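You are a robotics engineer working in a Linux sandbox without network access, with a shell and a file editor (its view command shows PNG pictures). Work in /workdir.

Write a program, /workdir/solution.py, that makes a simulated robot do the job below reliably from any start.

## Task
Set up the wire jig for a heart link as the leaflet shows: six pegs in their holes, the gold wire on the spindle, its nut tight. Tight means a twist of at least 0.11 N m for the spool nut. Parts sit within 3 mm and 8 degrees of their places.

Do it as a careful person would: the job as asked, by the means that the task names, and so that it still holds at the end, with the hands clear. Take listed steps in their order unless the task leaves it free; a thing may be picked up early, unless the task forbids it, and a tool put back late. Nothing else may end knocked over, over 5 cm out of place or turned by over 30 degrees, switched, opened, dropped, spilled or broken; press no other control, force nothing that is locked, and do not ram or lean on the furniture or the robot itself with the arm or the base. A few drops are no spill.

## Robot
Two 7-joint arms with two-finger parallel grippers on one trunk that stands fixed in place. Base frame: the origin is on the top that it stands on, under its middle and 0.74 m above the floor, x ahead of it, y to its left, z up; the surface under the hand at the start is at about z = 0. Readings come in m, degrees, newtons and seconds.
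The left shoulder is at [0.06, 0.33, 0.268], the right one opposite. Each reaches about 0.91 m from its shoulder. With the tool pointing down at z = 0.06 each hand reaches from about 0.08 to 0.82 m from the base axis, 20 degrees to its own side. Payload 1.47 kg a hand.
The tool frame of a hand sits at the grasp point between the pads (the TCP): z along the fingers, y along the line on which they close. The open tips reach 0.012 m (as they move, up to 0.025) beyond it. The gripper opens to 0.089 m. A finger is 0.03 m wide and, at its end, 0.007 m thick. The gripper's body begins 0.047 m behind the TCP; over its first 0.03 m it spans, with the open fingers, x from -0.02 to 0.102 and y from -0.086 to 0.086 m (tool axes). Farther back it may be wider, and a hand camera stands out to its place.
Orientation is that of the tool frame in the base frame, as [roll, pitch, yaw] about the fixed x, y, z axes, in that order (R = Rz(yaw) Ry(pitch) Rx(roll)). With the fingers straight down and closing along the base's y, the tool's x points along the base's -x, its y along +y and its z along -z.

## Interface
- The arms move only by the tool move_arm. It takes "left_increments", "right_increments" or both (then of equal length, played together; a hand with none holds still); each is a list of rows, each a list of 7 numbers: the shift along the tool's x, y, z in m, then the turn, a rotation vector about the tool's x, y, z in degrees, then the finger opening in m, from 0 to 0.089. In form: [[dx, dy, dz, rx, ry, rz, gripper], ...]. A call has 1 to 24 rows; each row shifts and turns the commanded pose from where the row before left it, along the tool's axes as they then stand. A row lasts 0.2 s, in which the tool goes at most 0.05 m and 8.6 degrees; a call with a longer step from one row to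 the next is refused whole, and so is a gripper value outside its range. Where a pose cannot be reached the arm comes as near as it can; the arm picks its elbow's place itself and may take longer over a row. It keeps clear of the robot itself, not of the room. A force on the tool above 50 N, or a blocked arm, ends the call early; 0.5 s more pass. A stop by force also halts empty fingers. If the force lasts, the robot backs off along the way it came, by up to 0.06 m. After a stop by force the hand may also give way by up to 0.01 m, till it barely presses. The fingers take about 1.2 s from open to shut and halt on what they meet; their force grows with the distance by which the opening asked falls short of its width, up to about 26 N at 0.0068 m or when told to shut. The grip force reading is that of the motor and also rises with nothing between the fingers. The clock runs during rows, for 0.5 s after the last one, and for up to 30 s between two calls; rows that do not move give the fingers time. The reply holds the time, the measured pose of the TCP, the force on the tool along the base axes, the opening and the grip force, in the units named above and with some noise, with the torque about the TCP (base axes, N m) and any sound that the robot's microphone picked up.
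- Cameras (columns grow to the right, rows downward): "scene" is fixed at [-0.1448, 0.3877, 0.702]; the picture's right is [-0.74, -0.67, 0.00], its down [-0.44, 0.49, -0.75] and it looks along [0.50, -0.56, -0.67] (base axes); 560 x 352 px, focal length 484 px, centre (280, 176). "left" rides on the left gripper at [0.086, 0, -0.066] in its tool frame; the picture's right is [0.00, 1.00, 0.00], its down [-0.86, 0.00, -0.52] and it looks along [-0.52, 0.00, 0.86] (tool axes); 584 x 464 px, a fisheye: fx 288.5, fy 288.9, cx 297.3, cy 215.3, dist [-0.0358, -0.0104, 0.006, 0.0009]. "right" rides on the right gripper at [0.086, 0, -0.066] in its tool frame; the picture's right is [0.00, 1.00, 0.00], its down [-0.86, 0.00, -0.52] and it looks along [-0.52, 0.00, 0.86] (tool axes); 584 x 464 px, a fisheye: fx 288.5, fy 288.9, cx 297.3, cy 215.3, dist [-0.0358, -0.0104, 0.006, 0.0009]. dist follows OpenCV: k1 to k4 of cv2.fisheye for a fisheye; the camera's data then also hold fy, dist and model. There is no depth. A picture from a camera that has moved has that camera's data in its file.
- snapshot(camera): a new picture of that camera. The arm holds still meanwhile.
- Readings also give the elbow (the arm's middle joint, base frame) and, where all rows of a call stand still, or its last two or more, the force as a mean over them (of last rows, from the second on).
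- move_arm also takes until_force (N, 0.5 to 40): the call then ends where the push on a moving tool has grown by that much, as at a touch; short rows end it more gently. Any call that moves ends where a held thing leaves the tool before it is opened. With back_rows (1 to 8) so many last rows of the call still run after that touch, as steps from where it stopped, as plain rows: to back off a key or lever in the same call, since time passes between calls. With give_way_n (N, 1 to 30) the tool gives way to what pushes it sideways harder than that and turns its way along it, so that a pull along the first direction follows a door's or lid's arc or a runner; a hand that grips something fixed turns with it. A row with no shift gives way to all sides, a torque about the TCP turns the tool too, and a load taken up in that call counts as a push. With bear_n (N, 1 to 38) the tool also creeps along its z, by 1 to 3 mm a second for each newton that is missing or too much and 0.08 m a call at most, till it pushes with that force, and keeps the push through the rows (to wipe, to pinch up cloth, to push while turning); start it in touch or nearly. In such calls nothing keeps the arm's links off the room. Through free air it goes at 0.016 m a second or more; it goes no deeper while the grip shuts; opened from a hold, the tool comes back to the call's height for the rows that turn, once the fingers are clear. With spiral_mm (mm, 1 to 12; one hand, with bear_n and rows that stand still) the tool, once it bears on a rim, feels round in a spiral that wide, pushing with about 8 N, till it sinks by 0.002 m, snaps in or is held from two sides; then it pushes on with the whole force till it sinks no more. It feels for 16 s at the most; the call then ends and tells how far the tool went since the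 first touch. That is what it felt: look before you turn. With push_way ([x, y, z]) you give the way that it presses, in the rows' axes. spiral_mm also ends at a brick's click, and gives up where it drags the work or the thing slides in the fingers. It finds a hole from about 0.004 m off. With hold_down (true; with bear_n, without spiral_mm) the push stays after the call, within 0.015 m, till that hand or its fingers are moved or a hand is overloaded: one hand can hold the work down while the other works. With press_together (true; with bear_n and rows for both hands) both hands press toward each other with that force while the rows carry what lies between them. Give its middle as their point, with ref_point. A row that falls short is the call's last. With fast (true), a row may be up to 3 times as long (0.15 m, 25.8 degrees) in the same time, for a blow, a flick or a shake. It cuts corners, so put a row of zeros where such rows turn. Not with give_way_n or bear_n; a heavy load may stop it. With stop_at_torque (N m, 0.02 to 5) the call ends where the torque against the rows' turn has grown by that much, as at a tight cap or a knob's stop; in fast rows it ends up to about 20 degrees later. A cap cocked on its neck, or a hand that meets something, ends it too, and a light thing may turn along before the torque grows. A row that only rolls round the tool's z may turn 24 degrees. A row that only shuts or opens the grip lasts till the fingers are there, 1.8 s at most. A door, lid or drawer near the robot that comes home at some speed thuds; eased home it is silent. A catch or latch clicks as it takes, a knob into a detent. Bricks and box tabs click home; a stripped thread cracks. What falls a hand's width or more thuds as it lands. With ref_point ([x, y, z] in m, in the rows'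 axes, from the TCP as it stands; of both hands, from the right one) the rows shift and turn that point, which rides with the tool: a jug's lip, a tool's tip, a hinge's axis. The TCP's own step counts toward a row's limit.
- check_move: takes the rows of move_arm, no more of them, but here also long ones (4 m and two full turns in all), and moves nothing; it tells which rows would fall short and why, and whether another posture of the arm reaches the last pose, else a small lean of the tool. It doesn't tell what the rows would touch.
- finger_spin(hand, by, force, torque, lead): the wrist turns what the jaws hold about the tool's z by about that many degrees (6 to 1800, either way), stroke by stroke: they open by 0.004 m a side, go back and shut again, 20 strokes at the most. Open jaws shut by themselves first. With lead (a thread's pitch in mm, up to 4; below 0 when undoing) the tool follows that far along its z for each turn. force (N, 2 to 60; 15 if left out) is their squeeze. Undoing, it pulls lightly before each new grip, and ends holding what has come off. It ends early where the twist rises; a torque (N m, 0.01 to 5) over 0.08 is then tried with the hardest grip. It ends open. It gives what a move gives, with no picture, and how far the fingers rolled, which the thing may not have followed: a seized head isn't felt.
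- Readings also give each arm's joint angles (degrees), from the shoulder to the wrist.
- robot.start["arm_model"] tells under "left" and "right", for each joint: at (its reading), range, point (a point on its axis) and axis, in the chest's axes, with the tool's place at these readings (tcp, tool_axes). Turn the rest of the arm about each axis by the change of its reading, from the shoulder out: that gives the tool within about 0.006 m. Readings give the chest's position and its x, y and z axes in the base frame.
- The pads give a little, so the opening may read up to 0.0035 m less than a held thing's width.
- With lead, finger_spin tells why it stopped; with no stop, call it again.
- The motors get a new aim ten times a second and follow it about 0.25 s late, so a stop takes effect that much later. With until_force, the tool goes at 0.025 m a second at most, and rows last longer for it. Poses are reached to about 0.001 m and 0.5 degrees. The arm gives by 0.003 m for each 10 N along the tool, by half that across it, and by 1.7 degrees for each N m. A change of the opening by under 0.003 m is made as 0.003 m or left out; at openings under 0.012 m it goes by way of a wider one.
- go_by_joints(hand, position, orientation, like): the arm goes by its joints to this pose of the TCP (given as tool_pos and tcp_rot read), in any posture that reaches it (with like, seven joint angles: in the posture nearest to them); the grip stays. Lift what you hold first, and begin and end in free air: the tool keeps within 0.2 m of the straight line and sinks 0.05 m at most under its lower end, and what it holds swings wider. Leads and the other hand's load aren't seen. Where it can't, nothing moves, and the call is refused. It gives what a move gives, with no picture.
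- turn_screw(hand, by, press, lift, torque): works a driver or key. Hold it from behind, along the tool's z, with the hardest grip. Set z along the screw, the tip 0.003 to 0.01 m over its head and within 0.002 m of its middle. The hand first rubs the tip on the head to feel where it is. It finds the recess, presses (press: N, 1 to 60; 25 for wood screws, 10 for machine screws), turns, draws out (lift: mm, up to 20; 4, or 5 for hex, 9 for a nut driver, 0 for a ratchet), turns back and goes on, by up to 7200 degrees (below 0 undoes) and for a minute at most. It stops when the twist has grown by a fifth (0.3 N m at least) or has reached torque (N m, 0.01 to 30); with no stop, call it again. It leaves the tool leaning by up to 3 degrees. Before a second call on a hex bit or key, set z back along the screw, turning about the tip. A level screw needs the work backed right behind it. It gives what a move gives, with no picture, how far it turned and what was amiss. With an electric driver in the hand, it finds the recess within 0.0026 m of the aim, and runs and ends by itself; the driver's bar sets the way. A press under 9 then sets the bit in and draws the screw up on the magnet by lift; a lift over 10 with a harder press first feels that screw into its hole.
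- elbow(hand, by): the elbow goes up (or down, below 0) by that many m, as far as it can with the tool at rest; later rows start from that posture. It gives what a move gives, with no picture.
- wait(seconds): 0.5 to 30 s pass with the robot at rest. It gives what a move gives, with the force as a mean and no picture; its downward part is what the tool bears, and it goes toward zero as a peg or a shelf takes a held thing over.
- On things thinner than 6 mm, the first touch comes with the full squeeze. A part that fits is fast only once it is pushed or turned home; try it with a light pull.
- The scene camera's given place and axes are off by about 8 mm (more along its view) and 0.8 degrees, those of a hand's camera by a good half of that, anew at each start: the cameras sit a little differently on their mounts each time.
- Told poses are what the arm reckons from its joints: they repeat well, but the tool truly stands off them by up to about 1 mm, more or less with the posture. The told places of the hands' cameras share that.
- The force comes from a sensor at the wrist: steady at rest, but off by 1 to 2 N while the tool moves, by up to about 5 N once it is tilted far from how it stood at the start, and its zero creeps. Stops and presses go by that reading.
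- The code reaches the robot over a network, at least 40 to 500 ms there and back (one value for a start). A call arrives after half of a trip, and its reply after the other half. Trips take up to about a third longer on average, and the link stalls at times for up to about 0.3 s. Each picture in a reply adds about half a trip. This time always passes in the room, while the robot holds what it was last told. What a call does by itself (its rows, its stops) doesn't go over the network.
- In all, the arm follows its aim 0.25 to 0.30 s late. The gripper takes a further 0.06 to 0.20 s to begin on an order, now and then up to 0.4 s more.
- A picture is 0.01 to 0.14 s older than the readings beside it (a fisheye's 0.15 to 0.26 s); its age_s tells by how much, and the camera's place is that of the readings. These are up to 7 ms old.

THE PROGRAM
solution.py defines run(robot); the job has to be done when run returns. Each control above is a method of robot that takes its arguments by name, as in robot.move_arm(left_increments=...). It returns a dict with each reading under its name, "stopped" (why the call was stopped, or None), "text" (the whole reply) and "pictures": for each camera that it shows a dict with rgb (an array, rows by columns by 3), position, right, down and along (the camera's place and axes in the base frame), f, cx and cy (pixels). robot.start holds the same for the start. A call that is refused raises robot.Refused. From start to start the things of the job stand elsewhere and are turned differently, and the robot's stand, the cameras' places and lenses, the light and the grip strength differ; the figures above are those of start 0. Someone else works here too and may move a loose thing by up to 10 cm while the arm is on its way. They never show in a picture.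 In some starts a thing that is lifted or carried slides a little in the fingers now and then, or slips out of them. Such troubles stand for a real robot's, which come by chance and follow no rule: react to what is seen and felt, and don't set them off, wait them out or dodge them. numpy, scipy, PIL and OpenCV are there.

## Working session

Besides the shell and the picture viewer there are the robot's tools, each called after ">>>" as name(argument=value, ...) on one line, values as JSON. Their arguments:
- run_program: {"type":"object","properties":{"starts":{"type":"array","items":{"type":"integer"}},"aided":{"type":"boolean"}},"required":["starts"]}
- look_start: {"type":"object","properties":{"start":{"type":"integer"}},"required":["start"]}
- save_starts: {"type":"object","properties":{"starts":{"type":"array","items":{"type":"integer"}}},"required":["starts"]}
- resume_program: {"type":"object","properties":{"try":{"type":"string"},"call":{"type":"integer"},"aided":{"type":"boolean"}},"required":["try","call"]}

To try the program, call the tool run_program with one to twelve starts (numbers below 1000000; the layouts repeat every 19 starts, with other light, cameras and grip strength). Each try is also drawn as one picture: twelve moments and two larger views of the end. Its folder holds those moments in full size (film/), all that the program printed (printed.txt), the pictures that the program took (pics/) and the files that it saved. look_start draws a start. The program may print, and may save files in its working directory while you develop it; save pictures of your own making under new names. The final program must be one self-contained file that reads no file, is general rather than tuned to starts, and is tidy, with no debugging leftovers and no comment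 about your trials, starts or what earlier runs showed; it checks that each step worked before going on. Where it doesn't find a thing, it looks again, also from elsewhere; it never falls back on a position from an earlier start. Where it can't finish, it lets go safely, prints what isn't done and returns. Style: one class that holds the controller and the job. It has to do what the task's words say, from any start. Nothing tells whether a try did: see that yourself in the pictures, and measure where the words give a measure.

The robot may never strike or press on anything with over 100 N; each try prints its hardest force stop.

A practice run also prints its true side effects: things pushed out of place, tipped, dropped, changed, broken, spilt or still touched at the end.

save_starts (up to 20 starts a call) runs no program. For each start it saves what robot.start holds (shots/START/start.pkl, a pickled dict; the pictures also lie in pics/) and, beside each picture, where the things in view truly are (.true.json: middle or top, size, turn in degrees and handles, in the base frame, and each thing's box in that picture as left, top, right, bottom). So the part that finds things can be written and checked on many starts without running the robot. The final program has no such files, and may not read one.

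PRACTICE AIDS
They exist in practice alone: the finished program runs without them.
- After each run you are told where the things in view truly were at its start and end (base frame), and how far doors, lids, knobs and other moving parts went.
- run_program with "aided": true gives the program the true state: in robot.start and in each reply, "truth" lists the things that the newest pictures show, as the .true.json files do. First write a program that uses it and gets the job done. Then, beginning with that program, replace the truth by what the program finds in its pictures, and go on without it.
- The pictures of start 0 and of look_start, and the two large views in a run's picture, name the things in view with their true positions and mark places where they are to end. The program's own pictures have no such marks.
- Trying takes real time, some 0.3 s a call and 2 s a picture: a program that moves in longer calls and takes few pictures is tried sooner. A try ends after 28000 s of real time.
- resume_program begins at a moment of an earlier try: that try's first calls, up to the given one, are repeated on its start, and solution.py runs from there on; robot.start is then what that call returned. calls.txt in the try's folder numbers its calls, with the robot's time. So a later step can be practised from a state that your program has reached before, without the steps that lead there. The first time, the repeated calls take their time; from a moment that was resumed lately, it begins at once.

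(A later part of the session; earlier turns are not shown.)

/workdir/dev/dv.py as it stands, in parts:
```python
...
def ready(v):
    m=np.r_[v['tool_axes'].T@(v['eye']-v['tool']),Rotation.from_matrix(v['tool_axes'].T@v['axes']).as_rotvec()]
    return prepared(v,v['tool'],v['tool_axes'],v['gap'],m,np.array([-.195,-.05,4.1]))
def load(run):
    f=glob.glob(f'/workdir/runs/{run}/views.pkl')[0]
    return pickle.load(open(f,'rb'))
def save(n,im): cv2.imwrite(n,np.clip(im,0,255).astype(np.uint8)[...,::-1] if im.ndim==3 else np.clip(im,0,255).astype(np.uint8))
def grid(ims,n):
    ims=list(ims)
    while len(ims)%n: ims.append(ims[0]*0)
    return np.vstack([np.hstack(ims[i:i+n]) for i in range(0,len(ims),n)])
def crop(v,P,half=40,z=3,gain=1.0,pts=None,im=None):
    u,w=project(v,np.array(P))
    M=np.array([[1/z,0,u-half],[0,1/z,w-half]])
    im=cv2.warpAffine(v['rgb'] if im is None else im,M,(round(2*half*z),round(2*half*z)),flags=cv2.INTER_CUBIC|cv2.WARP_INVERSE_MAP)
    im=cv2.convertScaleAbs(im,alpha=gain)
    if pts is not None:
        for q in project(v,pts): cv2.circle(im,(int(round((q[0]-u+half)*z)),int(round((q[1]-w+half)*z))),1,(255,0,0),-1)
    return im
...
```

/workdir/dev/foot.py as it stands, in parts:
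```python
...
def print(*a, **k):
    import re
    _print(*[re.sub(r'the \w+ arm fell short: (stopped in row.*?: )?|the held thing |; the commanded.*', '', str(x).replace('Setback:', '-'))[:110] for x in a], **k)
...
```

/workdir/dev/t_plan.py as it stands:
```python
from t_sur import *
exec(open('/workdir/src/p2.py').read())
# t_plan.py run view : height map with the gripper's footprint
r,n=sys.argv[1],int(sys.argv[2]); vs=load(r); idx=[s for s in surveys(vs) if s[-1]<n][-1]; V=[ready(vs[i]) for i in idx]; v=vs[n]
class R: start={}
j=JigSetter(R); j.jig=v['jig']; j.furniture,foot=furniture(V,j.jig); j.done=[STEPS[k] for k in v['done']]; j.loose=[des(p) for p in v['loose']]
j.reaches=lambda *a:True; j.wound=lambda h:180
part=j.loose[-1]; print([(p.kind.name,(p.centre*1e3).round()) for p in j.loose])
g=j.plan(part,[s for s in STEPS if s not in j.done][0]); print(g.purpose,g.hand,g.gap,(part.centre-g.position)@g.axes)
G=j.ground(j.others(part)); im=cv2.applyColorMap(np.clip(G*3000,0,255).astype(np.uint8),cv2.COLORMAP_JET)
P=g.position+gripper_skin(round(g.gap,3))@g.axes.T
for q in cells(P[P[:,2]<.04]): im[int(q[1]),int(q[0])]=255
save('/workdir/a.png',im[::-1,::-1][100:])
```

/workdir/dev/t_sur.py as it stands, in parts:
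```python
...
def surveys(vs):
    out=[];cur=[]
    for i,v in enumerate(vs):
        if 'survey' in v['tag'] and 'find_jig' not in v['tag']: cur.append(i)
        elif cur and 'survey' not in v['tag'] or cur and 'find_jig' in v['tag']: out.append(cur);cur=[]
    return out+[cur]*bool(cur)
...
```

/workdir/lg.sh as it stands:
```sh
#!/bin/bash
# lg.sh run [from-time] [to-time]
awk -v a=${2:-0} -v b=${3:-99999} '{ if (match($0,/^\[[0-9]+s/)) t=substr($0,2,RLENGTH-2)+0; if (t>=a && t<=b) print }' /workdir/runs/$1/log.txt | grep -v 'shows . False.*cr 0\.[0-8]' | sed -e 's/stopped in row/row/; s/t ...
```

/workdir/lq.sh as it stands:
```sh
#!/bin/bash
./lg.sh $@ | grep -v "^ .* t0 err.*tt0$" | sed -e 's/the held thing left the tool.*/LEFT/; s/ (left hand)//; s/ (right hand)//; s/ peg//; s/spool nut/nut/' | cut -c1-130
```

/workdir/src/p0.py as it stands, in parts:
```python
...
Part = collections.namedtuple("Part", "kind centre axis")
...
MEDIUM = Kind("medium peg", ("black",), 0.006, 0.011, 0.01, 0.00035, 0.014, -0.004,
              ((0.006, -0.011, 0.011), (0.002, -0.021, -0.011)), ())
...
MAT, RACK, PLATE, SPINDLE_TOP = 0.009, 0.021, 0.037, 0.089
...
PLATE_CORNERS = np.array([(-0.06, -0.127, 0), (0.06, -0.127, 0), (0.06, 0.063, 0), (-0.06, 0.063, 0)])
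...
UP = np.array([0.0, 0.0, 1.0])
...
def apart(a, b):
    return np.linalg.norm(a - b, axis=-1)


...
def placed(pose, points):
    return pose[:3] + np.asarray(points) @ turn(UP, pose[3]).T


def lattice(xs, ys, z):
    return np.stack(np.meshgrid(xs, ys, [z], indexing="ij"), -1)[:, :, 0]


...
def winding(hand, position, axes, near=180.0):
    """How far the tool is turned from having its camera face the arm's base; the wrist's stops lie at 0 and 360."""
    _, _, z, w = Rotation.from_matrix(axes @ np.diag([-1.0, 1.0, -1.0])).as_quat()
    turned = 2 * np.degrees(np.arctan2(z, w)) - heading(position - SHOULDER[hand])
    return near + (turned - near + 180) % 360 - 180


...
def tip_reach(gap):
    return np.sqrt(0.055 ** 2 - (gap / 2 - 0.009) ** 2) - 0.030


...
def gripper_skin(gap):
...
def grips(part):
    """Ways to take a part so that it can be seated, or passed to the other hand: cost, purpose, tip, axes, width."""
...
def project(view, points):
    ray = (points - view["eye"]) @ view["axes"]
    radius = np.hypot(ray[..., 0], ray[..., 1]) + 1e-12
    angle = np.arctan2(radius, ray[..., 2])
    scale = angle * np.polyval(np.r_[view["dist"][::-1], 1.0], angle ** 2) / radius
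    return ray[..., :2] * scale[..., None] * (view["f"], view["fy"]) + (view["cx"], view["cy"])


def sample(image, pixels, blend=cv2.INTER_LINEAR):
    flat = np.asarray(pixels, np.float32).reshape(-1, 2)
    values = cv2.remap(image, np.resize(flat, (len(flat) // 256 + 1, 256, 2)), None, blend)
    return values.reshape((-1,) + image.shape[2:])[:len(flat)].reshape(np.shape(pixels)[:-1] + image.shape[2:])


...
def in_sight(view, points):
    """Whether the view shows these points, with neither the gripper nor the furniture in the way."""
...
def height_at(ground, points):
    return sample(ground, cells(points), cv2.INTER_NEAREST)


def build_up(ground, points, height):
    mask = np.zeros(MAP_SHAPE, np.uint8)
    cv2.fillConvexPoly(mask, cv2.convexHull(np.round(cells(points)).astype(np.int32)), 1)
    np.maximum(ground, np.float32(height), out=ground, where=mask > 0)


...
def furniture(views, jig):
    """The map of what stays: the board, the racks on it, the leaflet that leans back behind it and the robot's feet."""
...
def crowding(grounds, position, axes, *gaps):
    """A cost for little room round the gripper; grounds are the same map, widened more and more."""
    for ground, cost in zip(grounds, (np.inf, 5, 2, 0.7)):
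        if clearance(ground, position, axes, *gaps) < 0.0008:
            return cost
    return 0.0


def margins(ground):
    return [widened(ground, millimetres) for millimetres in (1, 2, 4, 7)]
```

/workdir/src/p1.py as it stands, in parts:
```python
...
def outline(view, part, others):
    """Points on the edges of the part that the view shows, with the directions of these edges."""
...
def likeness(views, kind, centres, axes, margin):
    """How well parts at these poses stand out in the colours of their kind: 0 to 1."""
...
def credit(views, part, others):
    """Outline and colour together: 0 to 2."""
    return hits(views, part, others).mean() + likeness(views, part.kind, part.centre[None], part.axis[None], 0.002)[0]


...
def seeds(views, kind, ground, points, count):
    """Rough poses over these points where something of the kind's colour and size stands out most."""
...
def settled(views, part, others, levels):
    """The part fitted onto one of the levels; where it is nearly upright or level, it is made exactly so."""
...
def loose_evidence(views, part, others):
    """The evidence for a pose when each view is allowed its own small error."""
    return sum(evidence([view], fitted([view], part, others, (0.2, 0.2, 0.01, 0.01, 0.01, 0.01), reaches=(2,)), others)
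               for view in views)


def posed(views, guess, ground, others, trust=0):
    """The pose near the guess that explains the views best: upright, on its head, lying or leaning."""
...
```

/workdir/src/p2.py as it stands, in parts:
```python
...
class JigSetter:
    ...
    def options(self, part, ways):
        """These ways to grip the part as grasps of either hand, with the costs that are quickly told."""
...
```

View /workdir/a.png

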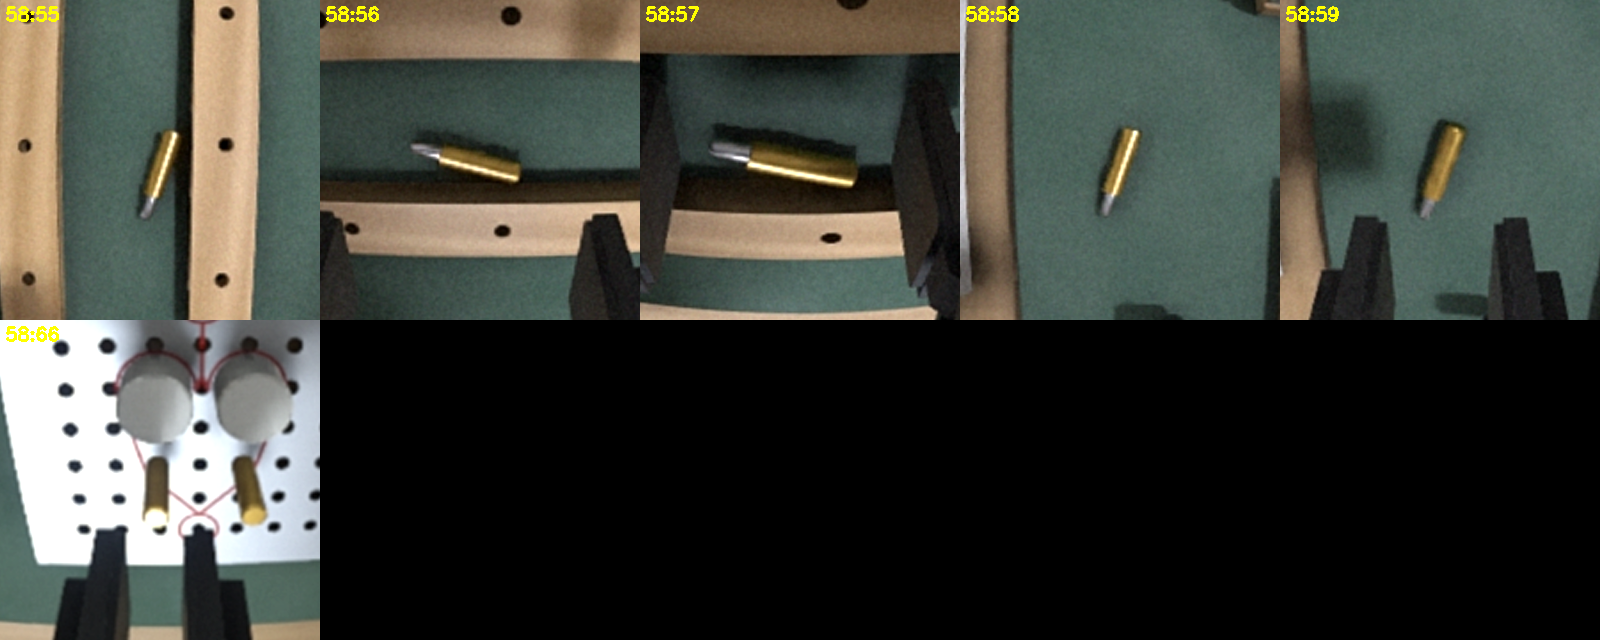

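```bash
cd /workdir && ./lq.sh 024_start67 500 | grep -v "in_hand d\|shows . True\|plan"; echo ======; ./lq.sh 024_start61 330 1000 | grep -v "in_hand d\|shows . True"
```

```text
[530s v68] close left medium [338.9 452.2 15.1] t90 err[-0.2 -0.5 0.1] tt90 gap 31.9 local [-0.5 -5.6 19.3]
[543s v68] put_down medium [379.9 404.6 15.8] t90 no 0
[566s v71] close left medium [385.6 404.7 14.9] t90 err[-0.4 -0.3 -0.1] tt90 gap 12.2 local [-18.4 0.3 20.6]
[588s v73] close right medium [371.6 -0.7 240.3] t90 err[-0.4 0.3 0.3] tt90 gap 12.2 local [0.4 0.1 22.5]
[619s v75] stop right [242.4 102.1 73.2] [0.5, 0.3, 0.5] row 7: touch
[624s v76] STEP 6 spool
[646s v79] close right spool [267.9 -115.2 28.6] t0 err[-0.1 -0.2 -0.4] tt0 gap 50.5 local [-0.4 0.2 21.7]
[659s v81] stop right [285.7 8.4 133.1] [0.2, 0.4, 0.3] FORCED: LEFT
[659s v81] SETBACK the right arm fell short: FORCED: LEFT
[714s v91] survey 10 views cpu 8 done [0, 1, 2, 3, 4, 5, 6] jig [284.3 102. 36.8 0.3] 
[714s v91] STEP 7 nut
[744s v94] close right nut [214.2 -218.9 16.6] t0 err[0.2 0.1 -0.4] tt0 gap 28.1 local [1. 0.6 22.2]
[754s v94] stop right [278.9 -177.4 38.3] [0.1, 0.6, -0.1] row 5: touch
[758s v94] put_down nut [274.7 -179.9 16.6] t0 no 0
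[782s v97] close right nut [274.4 -179.9 16.4] t0 err[0.4 0.1 -0.6] tt0 gap 27.4 local [-0.6 -0.8 22.1]
[795s v99] stop right [285.1 8.4 121.2] [0.1, 0.1, 0.6] FORCED: LEFT
[795s v99] SETBACK the right arm fell short: FORCED: LEFT
[808s v99] stop right [335. -239.2 48.7] [0.2, 0.3, 1.2] row 8: touch
[810s v99] put_down nut [335.5 -239.9 26.6] t0 no 0
[863s v109] survey 10 views cpu 7 done [0, 1, 2, 3, 4, 5, 6] jig [282.8 89.3 36.9 0.8] 
[863s v109] STEP 7 nut
[886s v112] close right nut [346.4 -234.5 16.4] t0 err[0.4 -0.5 -0.6] tt0 gap 28.1 local [0. 0.1 22.]
[903s v114] stop right [284.3 -5.1 113.9] [-0.8, 0.7, 0.3] row 3: touch
[1056s v114] tighten True dz -7.5
[1083s v119] shows 7 0.006 False [-0.3 0. -0.1] t 2 cr 1.11
[1083s v119] shows 7 0.009 False [0.6 0.1 -0.1] t 1 cr 1.03
======
[367s v47] survey 10 views cpu 31 done [0, 1] jig [284.9 102.1 36.7 -0.] 
 slim [352.1 352.4 13.] t90 err[-0.6 0.1 0.] tt90
[367s v47] STEP 2 slim
[399s v48] plan slim [319.8 315.1 35.] t0 err[-0.2 0.1 0.] tt0 -> seat left rho 77 lean 10 gap 24 
[405s v49] plan slim [319.8 315. 35.] t0 err[-0.2 0. -0.] tt0 -> seat left rho 77 lean 10 gap 24 
[418s v50] close left slim [319.8 314.8 34.9] t0 err[-0.2 -0.2 -0.1] tt0 gap 8.0 local [0.1 0.6 26.9]
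[438s v52] stop left [267.4 86. 77.4] [0.1, -0.3, 0.7] row 7: touch
[442s v53] STEP 3 slim
[448s v54] plan slim [352.2 352.6 13.] t90 err[-0.5 0.3 -0.] tt90 -> move left rho 165 lean 0 gap 52 
[455s v55] plan slim [352.5 352.8 13.] t90 err[-0.3 0.4 -0.] tt90 -> move left rho 166 lean 0 gap 52 
[466s v56] close left slim [352.6 353. 13.] t90 err[-0.2 0.7 -0.] tt90 gap 11.6 local [-10.2 4.5 22.8]
[483s v56] put_down slim [364.7 -90.5 14.] t90 no 0
[497s v57] SETBACK the slim isn't where it was seen do/do/fetch/pick_up/close_look
[560s v67] survey 10 views cpu 17 done [0, 1, 2] jig [284.8 102.2 36.7 0.1] 
 medium [404.7 -113.1 15.] t90 err[0.3 0.3 -0.] tt90
 medium [394.4 394.2 30.8] t1 err[-0.5 0.2 0.8] tt0
 slim [356.2 357.7 13.] t90 err[-0.5 0.5 0.] tt90
[560s v67] STEP 3 slim
[579s v68] plan slim [356.2 357.6 13.] t90 err[-0.5 0.3 -0.] tt90 -> move left rho 155 lean 0 gap 24 
[586s v69] plan slim [356.3 357.4 13.] t90 err[-0.4 0.2 -0.] tt90 -> move left rho 155 lean 0 gap 24 
[597s v70] close left slim [356.3 357.5 13.] t90 err[-0.4 0.2 -0.] tt90 gap 8.0 local [-7.6 -0.3 21.7]
[610s v70] put_down slim [394.5 314.7 13.1] t90 no 0
[615s v71] plan slim [394.8 312.6 13.] t90 err[-0.2 0.6 -0.] tt90 -> move left rho 183 lean 0 gap 24 
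[622s v72] plan slim [394.8 312.5 13.] t90 err[-0.2 0.5 -0.] tt90 -> move left rho 93 lean 0 gap 54 
[629s v73] plan slim [394.9 312.4 13.] t90 err[-0.1 0.5 -0.] tt90 -> move left rho 183 lean 0 gap 24 
[637s v74] plan slim [394.9 312.4 13.] t90 err[-0.1 0.4 -0.] tt90 -> move left rho 183 lean 0 gap 24 
[651s v75] close left slim [394.9 312.4 13.] t90 err[-0.1 0.4 -0.] tt90 gap 8.0 local [-0.3 0.1 23.]
[661s v75] stop left [395.8 315.1 36.2] [0.7, -0.1, 0.3] row 5: touch
[664s v75] put_down slim [395.4 315.1 13.2] t90 no 0
[669s v76] plan slim [395.3 315.1 13.] t90 err[-0.7 -0. -0.] tt90 -> move left rho 94 lean 0 gap 54 
[674s v77] plan slim [395.4 315.1 13.] t90 err[-0.6 0.1 0.] tt90 -> move left rho 183 lean 0 gap 24 
[681s v78] plan slim [395.5 315. 13.] t90 err[-0.5 0. -0.] tt90 -> move left rho 182 lean 0 gap 24 
[694s v79] close left slim [395.5 315.2 13.] t90 err[-0.5 0.2 -0.] tt90 gap 8.0 local [0.3 -0.1 22.9]
[703s v79] stop left [394.7 314.6 35.9] [1.0, -0.5, 0.6] row 5: touch
[706s v79] put_down slim [395.1 314.6 13.] t90 no 0
[711s v80] plan slim [394.9 315.2 13.] t90 err[-0.1 0.1 -0.] tt90 -> move left rho 94 lean 0 gap 54 
[716s v81] plan slim [394.7 315.2 13.] t90 err[-0.3 0.2 -0.] tt90 -> move left rho 184 lean 0 gap 24 
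[723s v82] plan slim [394.8 315.2 13.] t90 err[-0.2 0.1 -0.] tt90 -> move left rho 183 lean 0 gap 24 
[734s v83] close left slim [394.8 315. 12.9] t90 err[-0.2 0. -0.1] tt90 gap 8.0 local [0.7 0.1 22.1]
[746s v83] put_down slim [395.1 314.6 12.9] t90 no 0
[751s v84] plan slim [394.8 314.5 13.] t90 err[-0.2 0.4 -0.] tt90 -> move left rho 94 lean 0 gap 54 
[756s v85] plan slim [394.9 314.7 13.] t90 err[-0.1 0.6 0.] tt90 -> move left rho 184 lean 0 gap 24 
[763s v86] plan slim [395. 314.7 13.] t90 err[-0. 0.7 -0.] tt90 -> move left rho 183 lean 0 gap 24 
[776s v87] close left slim [395. 314.6 13.] t90 err[0. 0.6 -0.] tt90 gap 8.0 local [-0.5 -0.2 21.3]
[785s v87] stop left [394.8 314.7 34.4] [0.4, 0.0, 0.7] row 5: touch
[788s v87] put_down slim [394.4 314.7 13.1] t90 no 0
[788s v87] SETBACK the slim won't lie so that it can be taken do/do/fetch
[848s v97] survey 10 views cpu 15 done [0, 1, 2] jig [285. 102.4 36.8 0.] 
 medium [404.6 -113.3 15.] t90 err[0.2 0.1 -0.] tt90
 slim [394.1 315.6 13.1] t90 err[0.1 0.5 0.1] tt90
[848s v97] STEP 3 slim
[866s v98] plan slim [393.9 315.2 13.] t90 err[-0.1 0.1 -0.] tt90 -> move left rho 184 lean 0 gap 24 
[873s v99] plan slim [393.9 315.2 13.] t90 err[-0.1 0.1 -0.] tt90 -> move left rho 94 lean 0 gap 54 
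[880s v100] plan slim [394. 315.2 13.] t90 err[-0. 0.1 -0.] tt90 -> move left rho 94 lean 0 gap 54 
[892s v101] close left slim [394. 315.1 13.] t90 err[0. 0.1 -0.] tt90 gap 37.9 local [-0.2 -5.5 21.3]
[905s v101] put_down slim [395.3 314.7 12.8] t90 no 0
[908s v102] plan slim [398.1 314.2 33.] t0 err[3.1 0.2 15.] tt90 -> seat left rho 77 lean 10 gap 24 
[914s v103] plan slim [400.2 314.6 13.] t90 err[0.2 0.6 -0.] tt90 -> move left rho 93 lean 0 gap 54 
[927s v104] close left slim [400.2 314.6 13.] t90 err[0.2 0.7 -0.] tt90 gap 37.9 local [-0.1 -5. 21.6]
[939s v104] put_down slim [395.2 315. 13.4] t90 no 0
[942s v105] plan slim [396.4 314.2 33.] t0 err[1.4 -0.8 15.] tt90 -> seat left rho 77 lean 10 gap 24 
[948s v106] plan slim [399.9 314.7 13.] t90 err[-0.1 -0.3 -0.] tt90 -> move left rho 93 lean 0 gap 54 
[953s v107] plan slim [400.1 314.8 13.] t90 err[0.1 -0.2 -0.] tt90 -> move left rho 183 lean 0 gap 24 
[960s v108] plan slim [400.1 314.9 13.] t90 err[0.1 -0.1 -0.] tt90 -> move left rho 183 lean 0 gap 24 
[974s v109] close left slim [400.1 314.8 13.] t90 err[0.1 -0.2 0.] tt90 gap 8.0 local [-0.1 0.1 22.7]
[986s v109] put_down slim [394.6 314.8 13.4] t90 no 0
[992s v110] plan slim [396.3 314.6 33.] t0 err[6.3 -0.4 15.] tt90 -> seat left rho 77 lean 10 gap 24 
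[998s v111] plan slim [394.6 315.3 13.] t90 err[-0.4 0.2 -0.] tt90 -> move left rho 184 lean 0 gap 24 
```

```bash
cd /workdir/dev && cat >> t_plan.py <<'E'
Gs=margins(G)
for c,g in sorted(j.options(part,grips(part)),key=first)[:8]:
    P=g.position+np.vstack([gripper_skin(round(x,3)) for x in (g.gap,g.width)])@g.axes.T; d=P[:,2]-height_at(Gs[0],P); k=d.argmin()
    print('%.1f'%c,g.purpose,g.hand,g.gap,'rho %.0f'%winding(g.hand,g.position,g.axes),g.position*1e3,crowding(Gs,g.position,g.axes,g.gap,g.width),P[k]*1e3,d[k]*1e3)
E
python3 t_plan.py 024_start61 72
```

```text
[('spool', array([407., 159.,  28.])), ('spool nut', array([ 154., -143.,   16.])), ('medium peg', array([ 405., -113.,   15.])), ('medium peg', array([394., 394.,  31.])), ('slim peg', array([395., 313.,  13.]))]
move left 0.023961914175314306 [-0.    -0.     0.022]
17.8 pass right 0.024 rho 296 [374.0861 312.6606  29.5153] inf [363.682  324.6962   2.3711] -6.628932297693461
18.7 pass right 0.024 rho 296 [373.5651 312.6624  32.4698] inf [363.1611 324.698    5.3255] -3.6745090386568378
18.8 pass right 0.017 rho 296 [374.0861 312.6606  29.5153] inf [363.6839 321.1962   2.2927] -6.707329253074011
19.3 pass right 0.024 rho 296 [373.2178 312.6636  34.4394] inf [362.8138 324.6992   7.2951] -1.7048935326324197
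19.7 pass right 0.017 rho 296 [373.5651 312.6624  32.4698] inf [363.1629 321.198    5.2471] -3.752905994037388
20.3 pass right 0.017 rho 296 [373.2178 312.6636  34.4394] inf [362.8156 321.1992   7.2167] -1.78329048801297
20.8 pass right 0.013000000000000001 rho 296 [374.0861 312.6606  29.5153] inf [363.6676 319.1962   2.3464] -6.653583580526559
21.3 pass right 0.02 rho 296 [374.098  316.1606  29.5153] inf [363.6998 326.1962   2.2994] -6.700613960980751
```

```bash
cd /workdir && ./lq.sh 024_start66 | grep -v "in_hand d\|shows . True" | grep -B7 -A4 "met something" ; echo ======; ./lq.sh 024_start69 230 1150 | grep -v "in_hand d\|shows . True"
```

```text
[468s v57] SETBACK the left arm fell short: FORCED: LEFT
[526s v67] survey 10 views cpu 22 done [0, 1, 2] jig [334.7 102.6 36.8 0.1] 
 slim [322. 140.2 41.] t90 err[-0.3 0.2 0.] tt90
[526s v67] STEP 3 slim
[550s v68] plan slim [321.8 140. 41.] t90 err[-0.5 -0. 0.] tt90 -> pass left rho 125 lean 0 gap 13 
[556s v69] plan slim [321.9 140. 41.] t90 err[-0.4 -0. -0.] tt90 -> pass left rho 125 lean 0 gap 13 
[561s v69] stop left [321.2 122.2 70.2] [0.5, 0.6, 1.3] row 14: touch
[562s v69] SETBACK the fingers met something on their way in do/do/fetch/pick_up/reach_in
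[734s v93] survey 24 views cpu 94 done [0, 1, 2] jig [334.5 102.6 37. 0.1] 
 slim [322. 140.1 41.] t90 err[-0.4 0.2 0.] tt90
[734s v93] STEP 3 slim
[771s v94] plan slim [322. 139.7 41.] t90 err[-0.3 -0.3 0.] tt90 -> pass left rho 125 lean 0 gap 13 
[776s v95] plan slim [322. 139.8 41.] t90 err[-0.3 -0.2 -0.] tt90 -> pass left rho 125 lean 0 gap 13 
[781s v95] stop left [321.5 121.6 70.] [0.2, 0.5, 0.1] row 13: touch
[782s v95] SETBACK the fingers met something on their way in do/do/fetch/pick_up/reach_in
[955s v119] survey 24 views cpu 116 done [0, 1, 2] jig [334.4 102.8 37. 0.1] 
 slim [322.3 139.9 41.] t90 err[0. -0.1 0.] tt90
[955s v119] STEP 3 slim
[992s v120] plan slim [322. 140. 41.] t90 err[-0.2 0. -0.] tt90 -> move left rho 200 lean 0 gap 54 
======
[255s v34] plan large [415.7 -93.6 27.] t0 err[-0.3 0.4 0.] tt0 -> seat right rho 251 lean 0 gap 38 
[260s v35] plan large [415.9 -93.6 27.] t0 err[-0.1 0.4 0.] tt0 -> seat right rho 251 lean 0 gap 38 
[270s v36] close right large [416.1 -93.7 27.1] t0 err[0.1 0.3 0.1] tt0 gap 21.6 local [-0.8 0.5 21.2]
[286s v38] stop right [298.7 -61.5 66.5] [-0.2, -0.2, 0.7] row 8: touch
[290s v39] STEP 1 large
[300s v40] plan large [418.8 39.4 17.] t180 err[-0.2 -0.6 0.] tt180 -> pass left rho 129 lean 0 gap 38 
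[304s v41] plan large [418.4 39.5 17.] t180 err[-0.6 -0.5 0.] tt180 -> pass left rho 129 lean 0 gap 38 
[314s v42] close left large [418.3 39.6 17.1] t180 err[-0.7 -0.4 0.1] tt180 gap 4.8 local [0.2 -0.2 33.8]
[335s v44] close right large [371.2 -1.2 240.9] t90 err[0.2 -1.2 0.9] tt90 gap 22.1 local [0.7 -0.2 21.5]
[348s v44] stop right [319.9 -322. 221.9] [-0.2, -0.3, 0.3] row 8: LEFT
[348s v44] SETBACK the right arm fell short: row 8: LEFT
[373s v48] shows 1 False [-0.5 0.1 -0.6] t 1 cr 0.95
[406s v54] survey 10 views cpu 36 done [0] jig [285.2 -48. 37.3 -0.] 
 large [287. -356.2 17.] t180 err[-0. 0.8 0.] tt180
[406s v54] STEP 1 large
[438s v55] plan large [287. -356.7 17.] t180 err[0. 0.3 0.] tt180 -> pass right rho 308 lean 10 gap 38 
[445s v56] plan large [287.1 -356.8 17.] t180 err[0.1 0.2 0.] tt180 -> pass right rho 308 lean 10 gap 38 
[455s v57] close right large [287.2 -356.8 17.1] t180 err[0.2 0.2 0.1] tt180 gap 4.8 local [-2.7 -0.6 35.8]
[478s v59] close left large [369.3 0.7 241.2] t90 err[-0.7 0.7 0.2] tt90 gap 21.6 local [0.3 0.2 21.1]
[505s v61] stop left [297.9 -33.9 67.1] [0.5, -0.8, -0.5] row 7: touch
[508s v62] shows 1 False [-0. -0.5 0.2] t 1 cr 1.10
[508s v62] SETBACK the large isn't seen in its place do/do
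[567s v72] survey 10 views cpu 17 done [0, 1] jig [285. -47.7 37.5 -0.] 
[567s v72] STEP 2 slim
[586s v73] plan slim [319. 164.6 35.] t0 err[-1. -0.4 -0.] tt0 -> seat left rho 107 lean 10 gap 24 
[590s v74] plan slim [319.2 164.9 35.] t0 err[-0.8 -0.1 0.] tt0 -> seat left rho 107 lean 10 gap 24 
[602s v75] close left slim [319.2 165. 35.1] t0 err[-0.8 -0. 0.1] tt0 gap 8.0 local [-0.6 -0.6 27.5]
[618s v77] stop left [267.4 -64.7 77.9] [1.5, -1.3, -0.7] row 7: touch
[622s v78] STEP 3 slim
[629s v79] plan slim [239.2 219.8 35.] t0 err[-0.8 -0.2 -0.] tt0 -> seat left rho 60 lean 20 gap 24 
[637s v80] plan slim [239.2 220. 35.] t0 err[-0.8 0. 0.] tt0 -> seat left rho 60 lean 20 gap 24 
[647s v81] close left slim [239.2 220.1 35.] t0 err[-0.8 0.1 0.] tt0 gap 8.0 local [-1.5 -0.4 28.6]
[656s v81] stop left [266.9 -5.1 122.3] [2.1, -0.4, -1.2] FORCED: LEFT
[656s v81] SETBACK the left arm fell short: FORCED: LEFT
[713s v91] survey 10 views cpu 15 done [0, 1, 2] jig [284.9 -47.6 37.4 0.] 
 slim [248.5 82.1 13.] t90 err[0.5 1.2 0.] tt90
[713s v91] STEP 3 slim
[732s v92] plan slim [248. 81.2 13.] t90 err[-0.1 0.8 -0.] tt90 -> move left rho 164 lean 0 gap 54 
[739s v93] plan slim [247.9 81.5 13.] t90 err[-0.2 1.1 0.] tt90 -> move left rho 165 lean 0 gap 54 
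[752s v94] close left slim [247.6 81.8 13.1] t90 err[-0.4 1.4 0.1] tt90 gap 38.1 local [-13.6 5. 20.6]
[766s v94] put_down slim [395. 89.5 13.7] t90 no 0
[776s v95] plan slim [400. 88.1 13.] t90 err[-0.6 -0.4 -0.] tt90 -> pass right rho 264 lean 0 gap 24 
[784s v96] plan slim [400. 88.1 13.] t90 err[-0.6 -0.4 -0.] tt90 -> pass right rho 263 lean 0 gap 24 
[794s v97] close right slim [400.3 88.2 13.] t90 err[-0.3 -0.4 0.] tt90 gap 8.0 local [-18. 0.3 22.3]
[820s v99] close left slim [368.6 -0.6 239.5] t90 err[-0.3 -0.6 -0.5] tt89 gap 8.0 local [-0.4 -0.1 25.1]
[853s v101] stop left [270.8 -33.8 76.4] [2.4, -1.6, 0.7] row 7: touch
[857s v102] STEP 4 medium
[862s v103] plan medium [348. 278.6 30.] t0 err[-0. -0.4 0.] tt0 -> seat left rho 83 lean 20 gap 28 
[867s v104] plan medium [347.3 278.7 30.] t0 err[-0.7 -0.3 0.] tt0 -> seat left rho 83 lean 20 gap 28 
[877s v105] close left medium [347.1 278.9 30.] t0 err[-0.9 -0.1 0.] tt0 gap 12.0 local [-0. 0.4 24.9]
[894s v107] stop left [334.4 -48.2 71.7] [0.2, -1.4, 1.4] row 7: touch
[898s v108] STEP 5 medium
[898s v108] SETBACK no medium is seen do/do/fetch
[1016s v124] survey 16 views cpu 48 done [0, 1, 2, 3, 4] jig [285. -47.9 37.3 -0.] 
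[1016s v124] STEP 5 medium
[1054s v125] plan medium [296. 231. 30.] t0 err[-0. 0. -0.] tt0 -> seat left rho 98 lean 0 gap 28 
[1061s v126] plan medium [295.9 230.9 30.] t0 err[-0.1 -0.1 -0.] tt0 -> seat left rho 98 lean 0 gap 28 
[1071s v127] close left medium [295.7 230.9 30.] t0 err[-0.3 -0.1 -0.] tt0 gap 12.0 local [0. -0.1 23.4]
[1078s v127] stop left [300.5 135.8 128.] [1.0, -0.9, 0.2] FORCED: LEFT
[1078s v127] SETBACK the left arm fell short: FORCED: LEFT
[1140s v137] survey 10 views cpu 20 done [0, 1, 2, 3, 4] jig [285. -48. 37.2 -0.] 
 medium [283. 145.7 15.1] t90 err[-0.8 -0.6 0.1] tt90
[1140s v137] STEP 5 medium
```

```bash
cd /workdir/dev && cat > t2.py <<'E'
from dv import *
ims=[]
for r,n in (('024_start66',69),('024_start58',66)):
    v=load(r)[n]; g=v['gap']; print(g)
    for x in (0.015,):
        ys,zs=np.meshgrid(np.arange(-.04,.04,.0001),tip_reach(g)+.005-np.arange(0,.06,.0001))
        P=v['tool']+np.stack([ys*0+x,ys,zs],-1)@v['tool_axes'].T
        im=sample(v['rgb'].astype('f'),project(v,P),cv2.INTER_CUBIC); im=255*(np.clip(im,0,255)/255)**.5
        for k in range(0,600,50): im[k,:]=im[k,:]*.5+(0,127,0)
        for s in (-1,1):
            for d in (0,7,10,16): c=int(400+s*(g/2*1e4+d*10)); im[:,c]=im[:,c]*.5+(127,0,0)
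        ims.append(im)
save('/workdir/a.png',np.hstack(ims))
E
python3 t2.py
```

```text
0.0127
0.014
```

View /workdir/a.png

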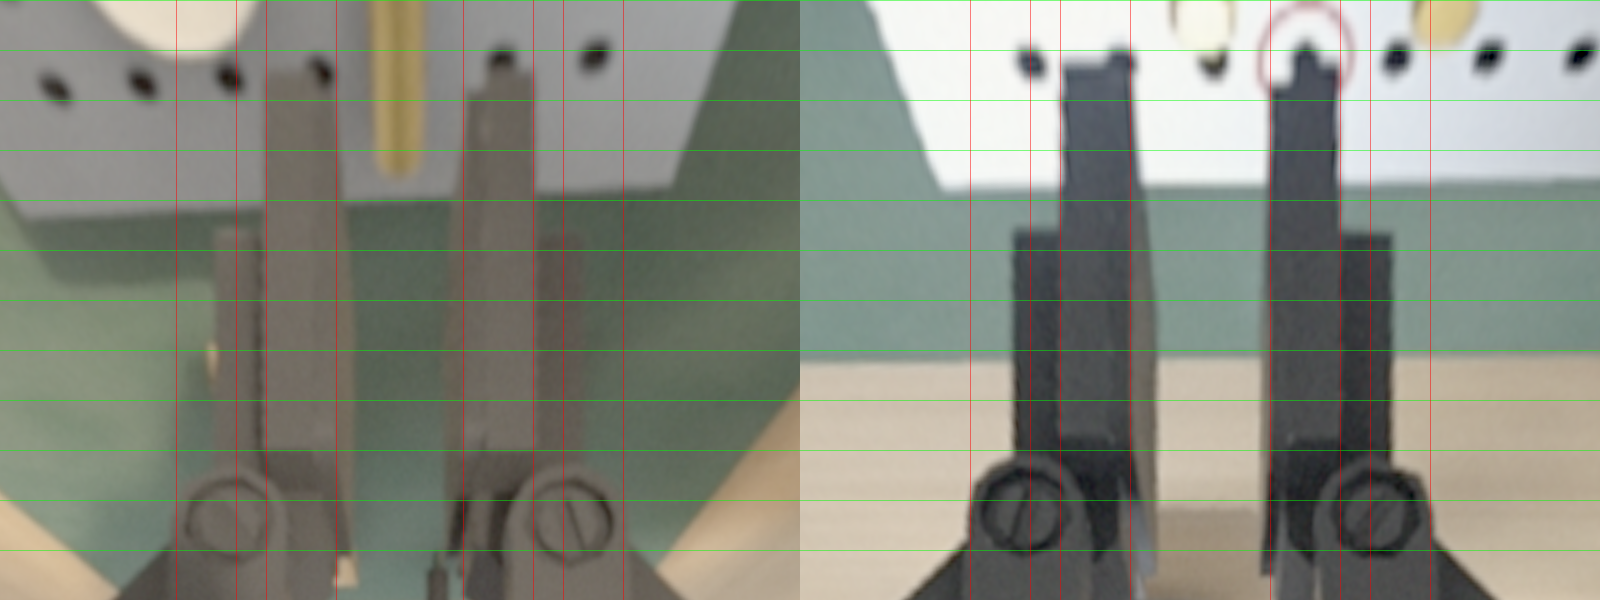

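```bash
cd /workdir/dev && cat > t2.py <<'E'
from dv import *
ims=[]
for r,ns in (('024_start69',(43,44,98,99)),('024_start58',(62,63))):
    vs=load(r)
    for n in ns: ims.append(255*(crop(vs[n],np.array([.37,0,.245]),90,2.9)/255)**.6)
save('/workdir/a.png',grid(ims,3))
E
python3 t2.py
```

```text
(no output)
```

View /workdir/a.png

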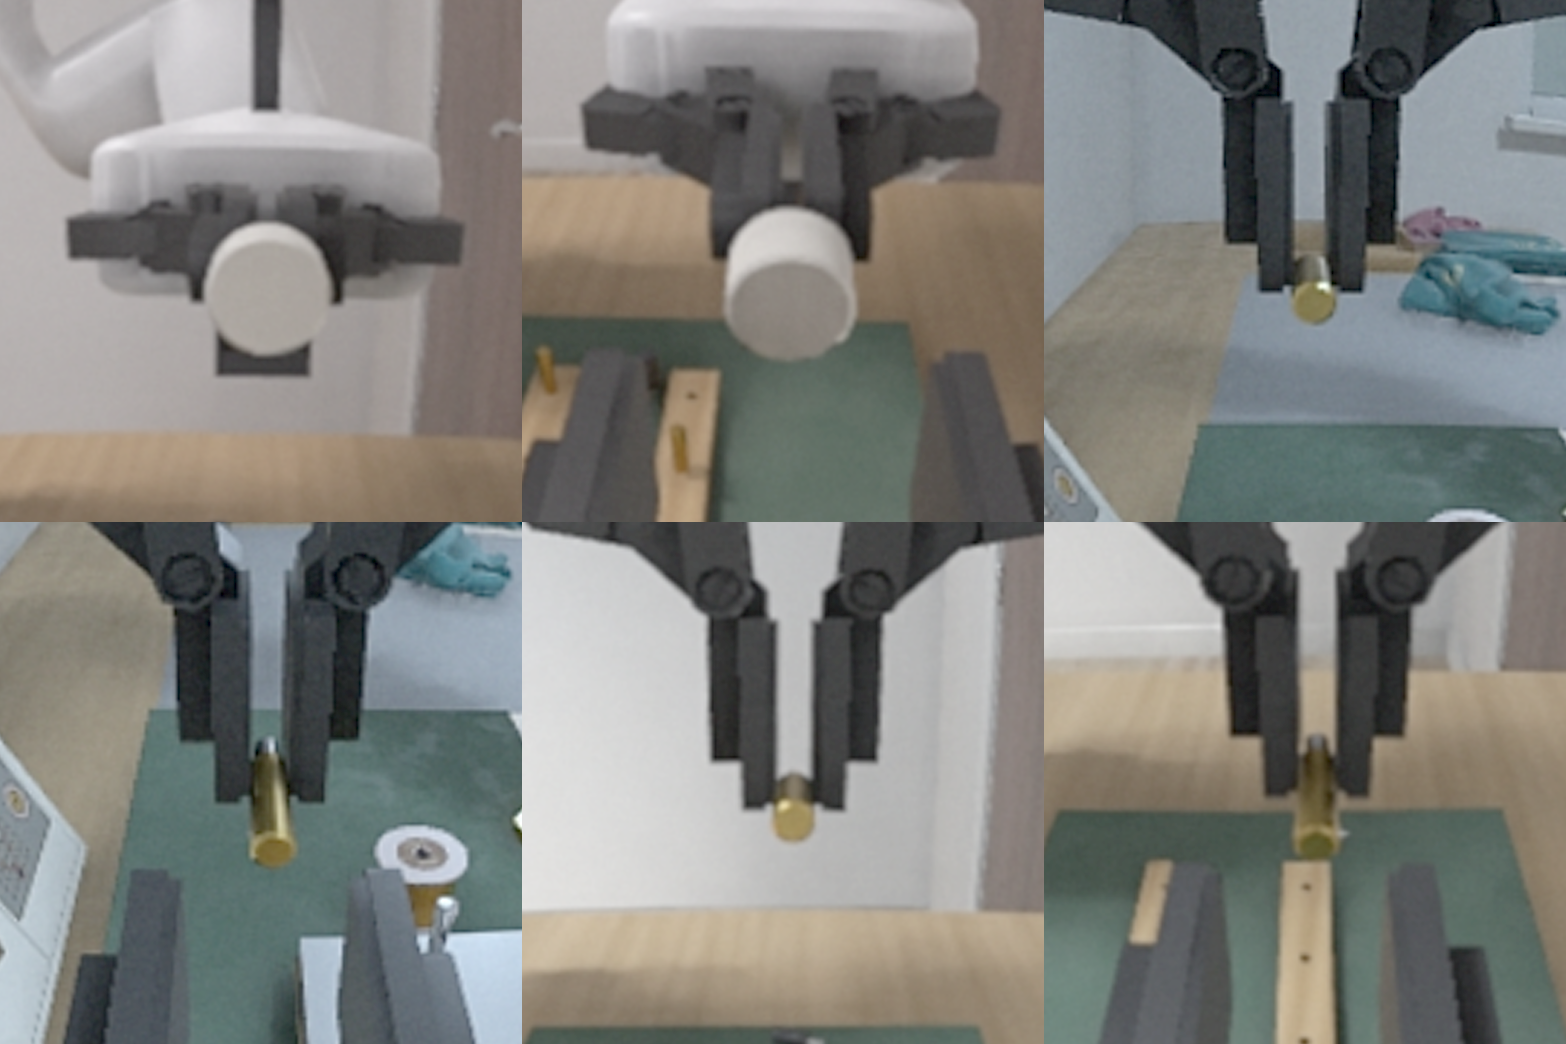

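```bash
cd /workdir/dev && python3 - <<'E'
from dv import *
vs=load('024_start69')
for v in vs[-3:]: print([(t['name'],t['centre']) for t in v['truth'] if 'slim' in t['name']])
save('/workdir/a.png',np.hstack([v['rgb'] for v in vs[-3:]]))
E
python3 t_sur.py 024_start69:0,1,2
```

```text
[('slim peg', [0.271, -0.062, 0.046]), ('slim peg', [0.271, -0.034, 0.046])]
[('slim peg', [0.271, -0.062, 0.046]), ('slim peg', [0.271, -0.034, 0.046])]
[('slim peg', [0.271, -0.062, 0.046]), ('slim peg', [0.271, -0.034, 0.046])]
024_start69 0 13 9 | spl 1.79 x0.64 | spt 1.40 x0.86 | lag 1.76 1.66 x0.87 | meg 1.38 (e10 t9/0 1.13) x0.95 | slg 1.72 1.64 31s
024_start69 1 25 9 | spl 1.81 x0.45 | spt 1.51 x1.00[233, 228, 23] | lag 1.84 1.66 x0.87 | meg 1.38 (e10 t0/0 0.98) x0.98 | slg 1.74 1.67 30s
024_start69 2 46 9 | spl 1.78 x0.48 | spt 1.50 x0.88 | lag 1.72 x0.96 | meg 1.42 X0.98[303, 233, 15] x0.95 | slg 1.75 1.65 28s
```

View /workdir/a.png

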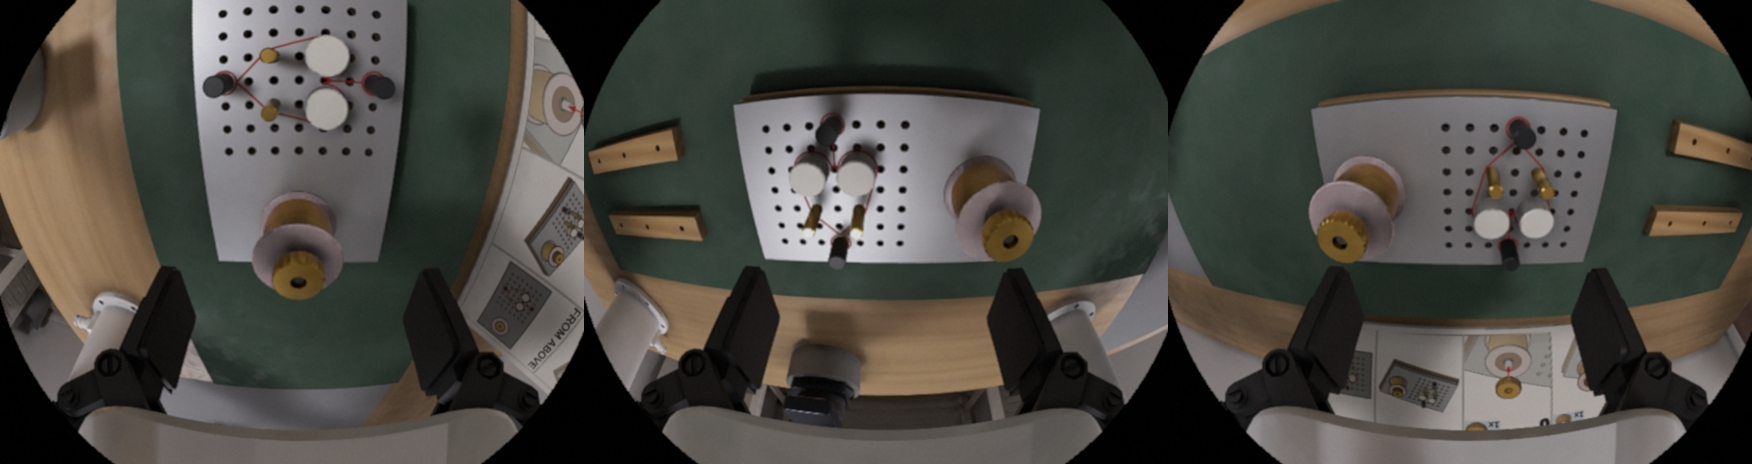

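```bash
cd /workdir/dev && cat > t1.py <<'E'
from t_sur import *
import dv
vs=load('024_start69'); idx=surveys(vs)[2]; V=[ready(vs[i]) for i in idx]; jig=vs[idx[-1]]['jig']
fl,foot=furniture(V,jig); build_up(fl,placed(jig,PLATE_CORNERS),PLATE); V=[dict(v,floor=fl) for v in V]
t=Part(MEDIUM,np.array([.296,.231,.030]),UP)
W=sorted([v for v in V if in_sight(v,t.centre[None])[0]>0],key=lambda v:apart(v['eye'],t.centre))[:3]
pts=lattice(np.arange(.06,foot+.05,.003),np.arange(-.6,.6,.003),0.)
for s in seeds(V,MEDIUM,fl,pts,4): print(s.centre*1e3,s.axis)
r=settled(W,t,[],np.array([MAT])); print(r.centre*1e3,credit(W,r,[]),loose_evidence(W,r,[]),[likeness([v],MEDIUM,r.centre[None],UP[None],.0015) for v in W])
s=[s for s in seeds(V,MEDIUM,fl,pts,4) if apart(s.centre,t.centre)<.03][0]
q=posed(W,s,fl,[]); print(q.centre*1e3,q.axis,credit(W,q,[]),loose_evidence(W,q,[]),[likeness([v],MEDIUM,q.centre[None],q.axis[None],.0015) for v in W])
save('/workdir/a.png',grid([crop(v,t.centre,40,4,2.) for v in W]+[crop(v,t.centre,40,4,im=(np.dstack([v['black']]*3)*255).astype(np.uint8)) for v in W]+[crop(v,t.centre,40,4,2.,outline(v,q,[])[0]) for v in W],3))
E
python3 t1.py
```

```text
[348. 282.  30.] [0. 0. 1.]
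[303. 228.  30.] [0. 0. 1.]
[ 300. -225.   15.] [0. 1. 0.]
[ 243. -180.   20.] [-0. -0. -1.]
[296.3277 231.0624  30.0004] 1.1565398006310081 16.23473724312837 [array([0.4739])]
[303.3508 228.8147  29.2088] [ 0.1429 -0.1047  0.9842] 1.3145265041132432 15.062962581636096 [array([0.5545])]
```

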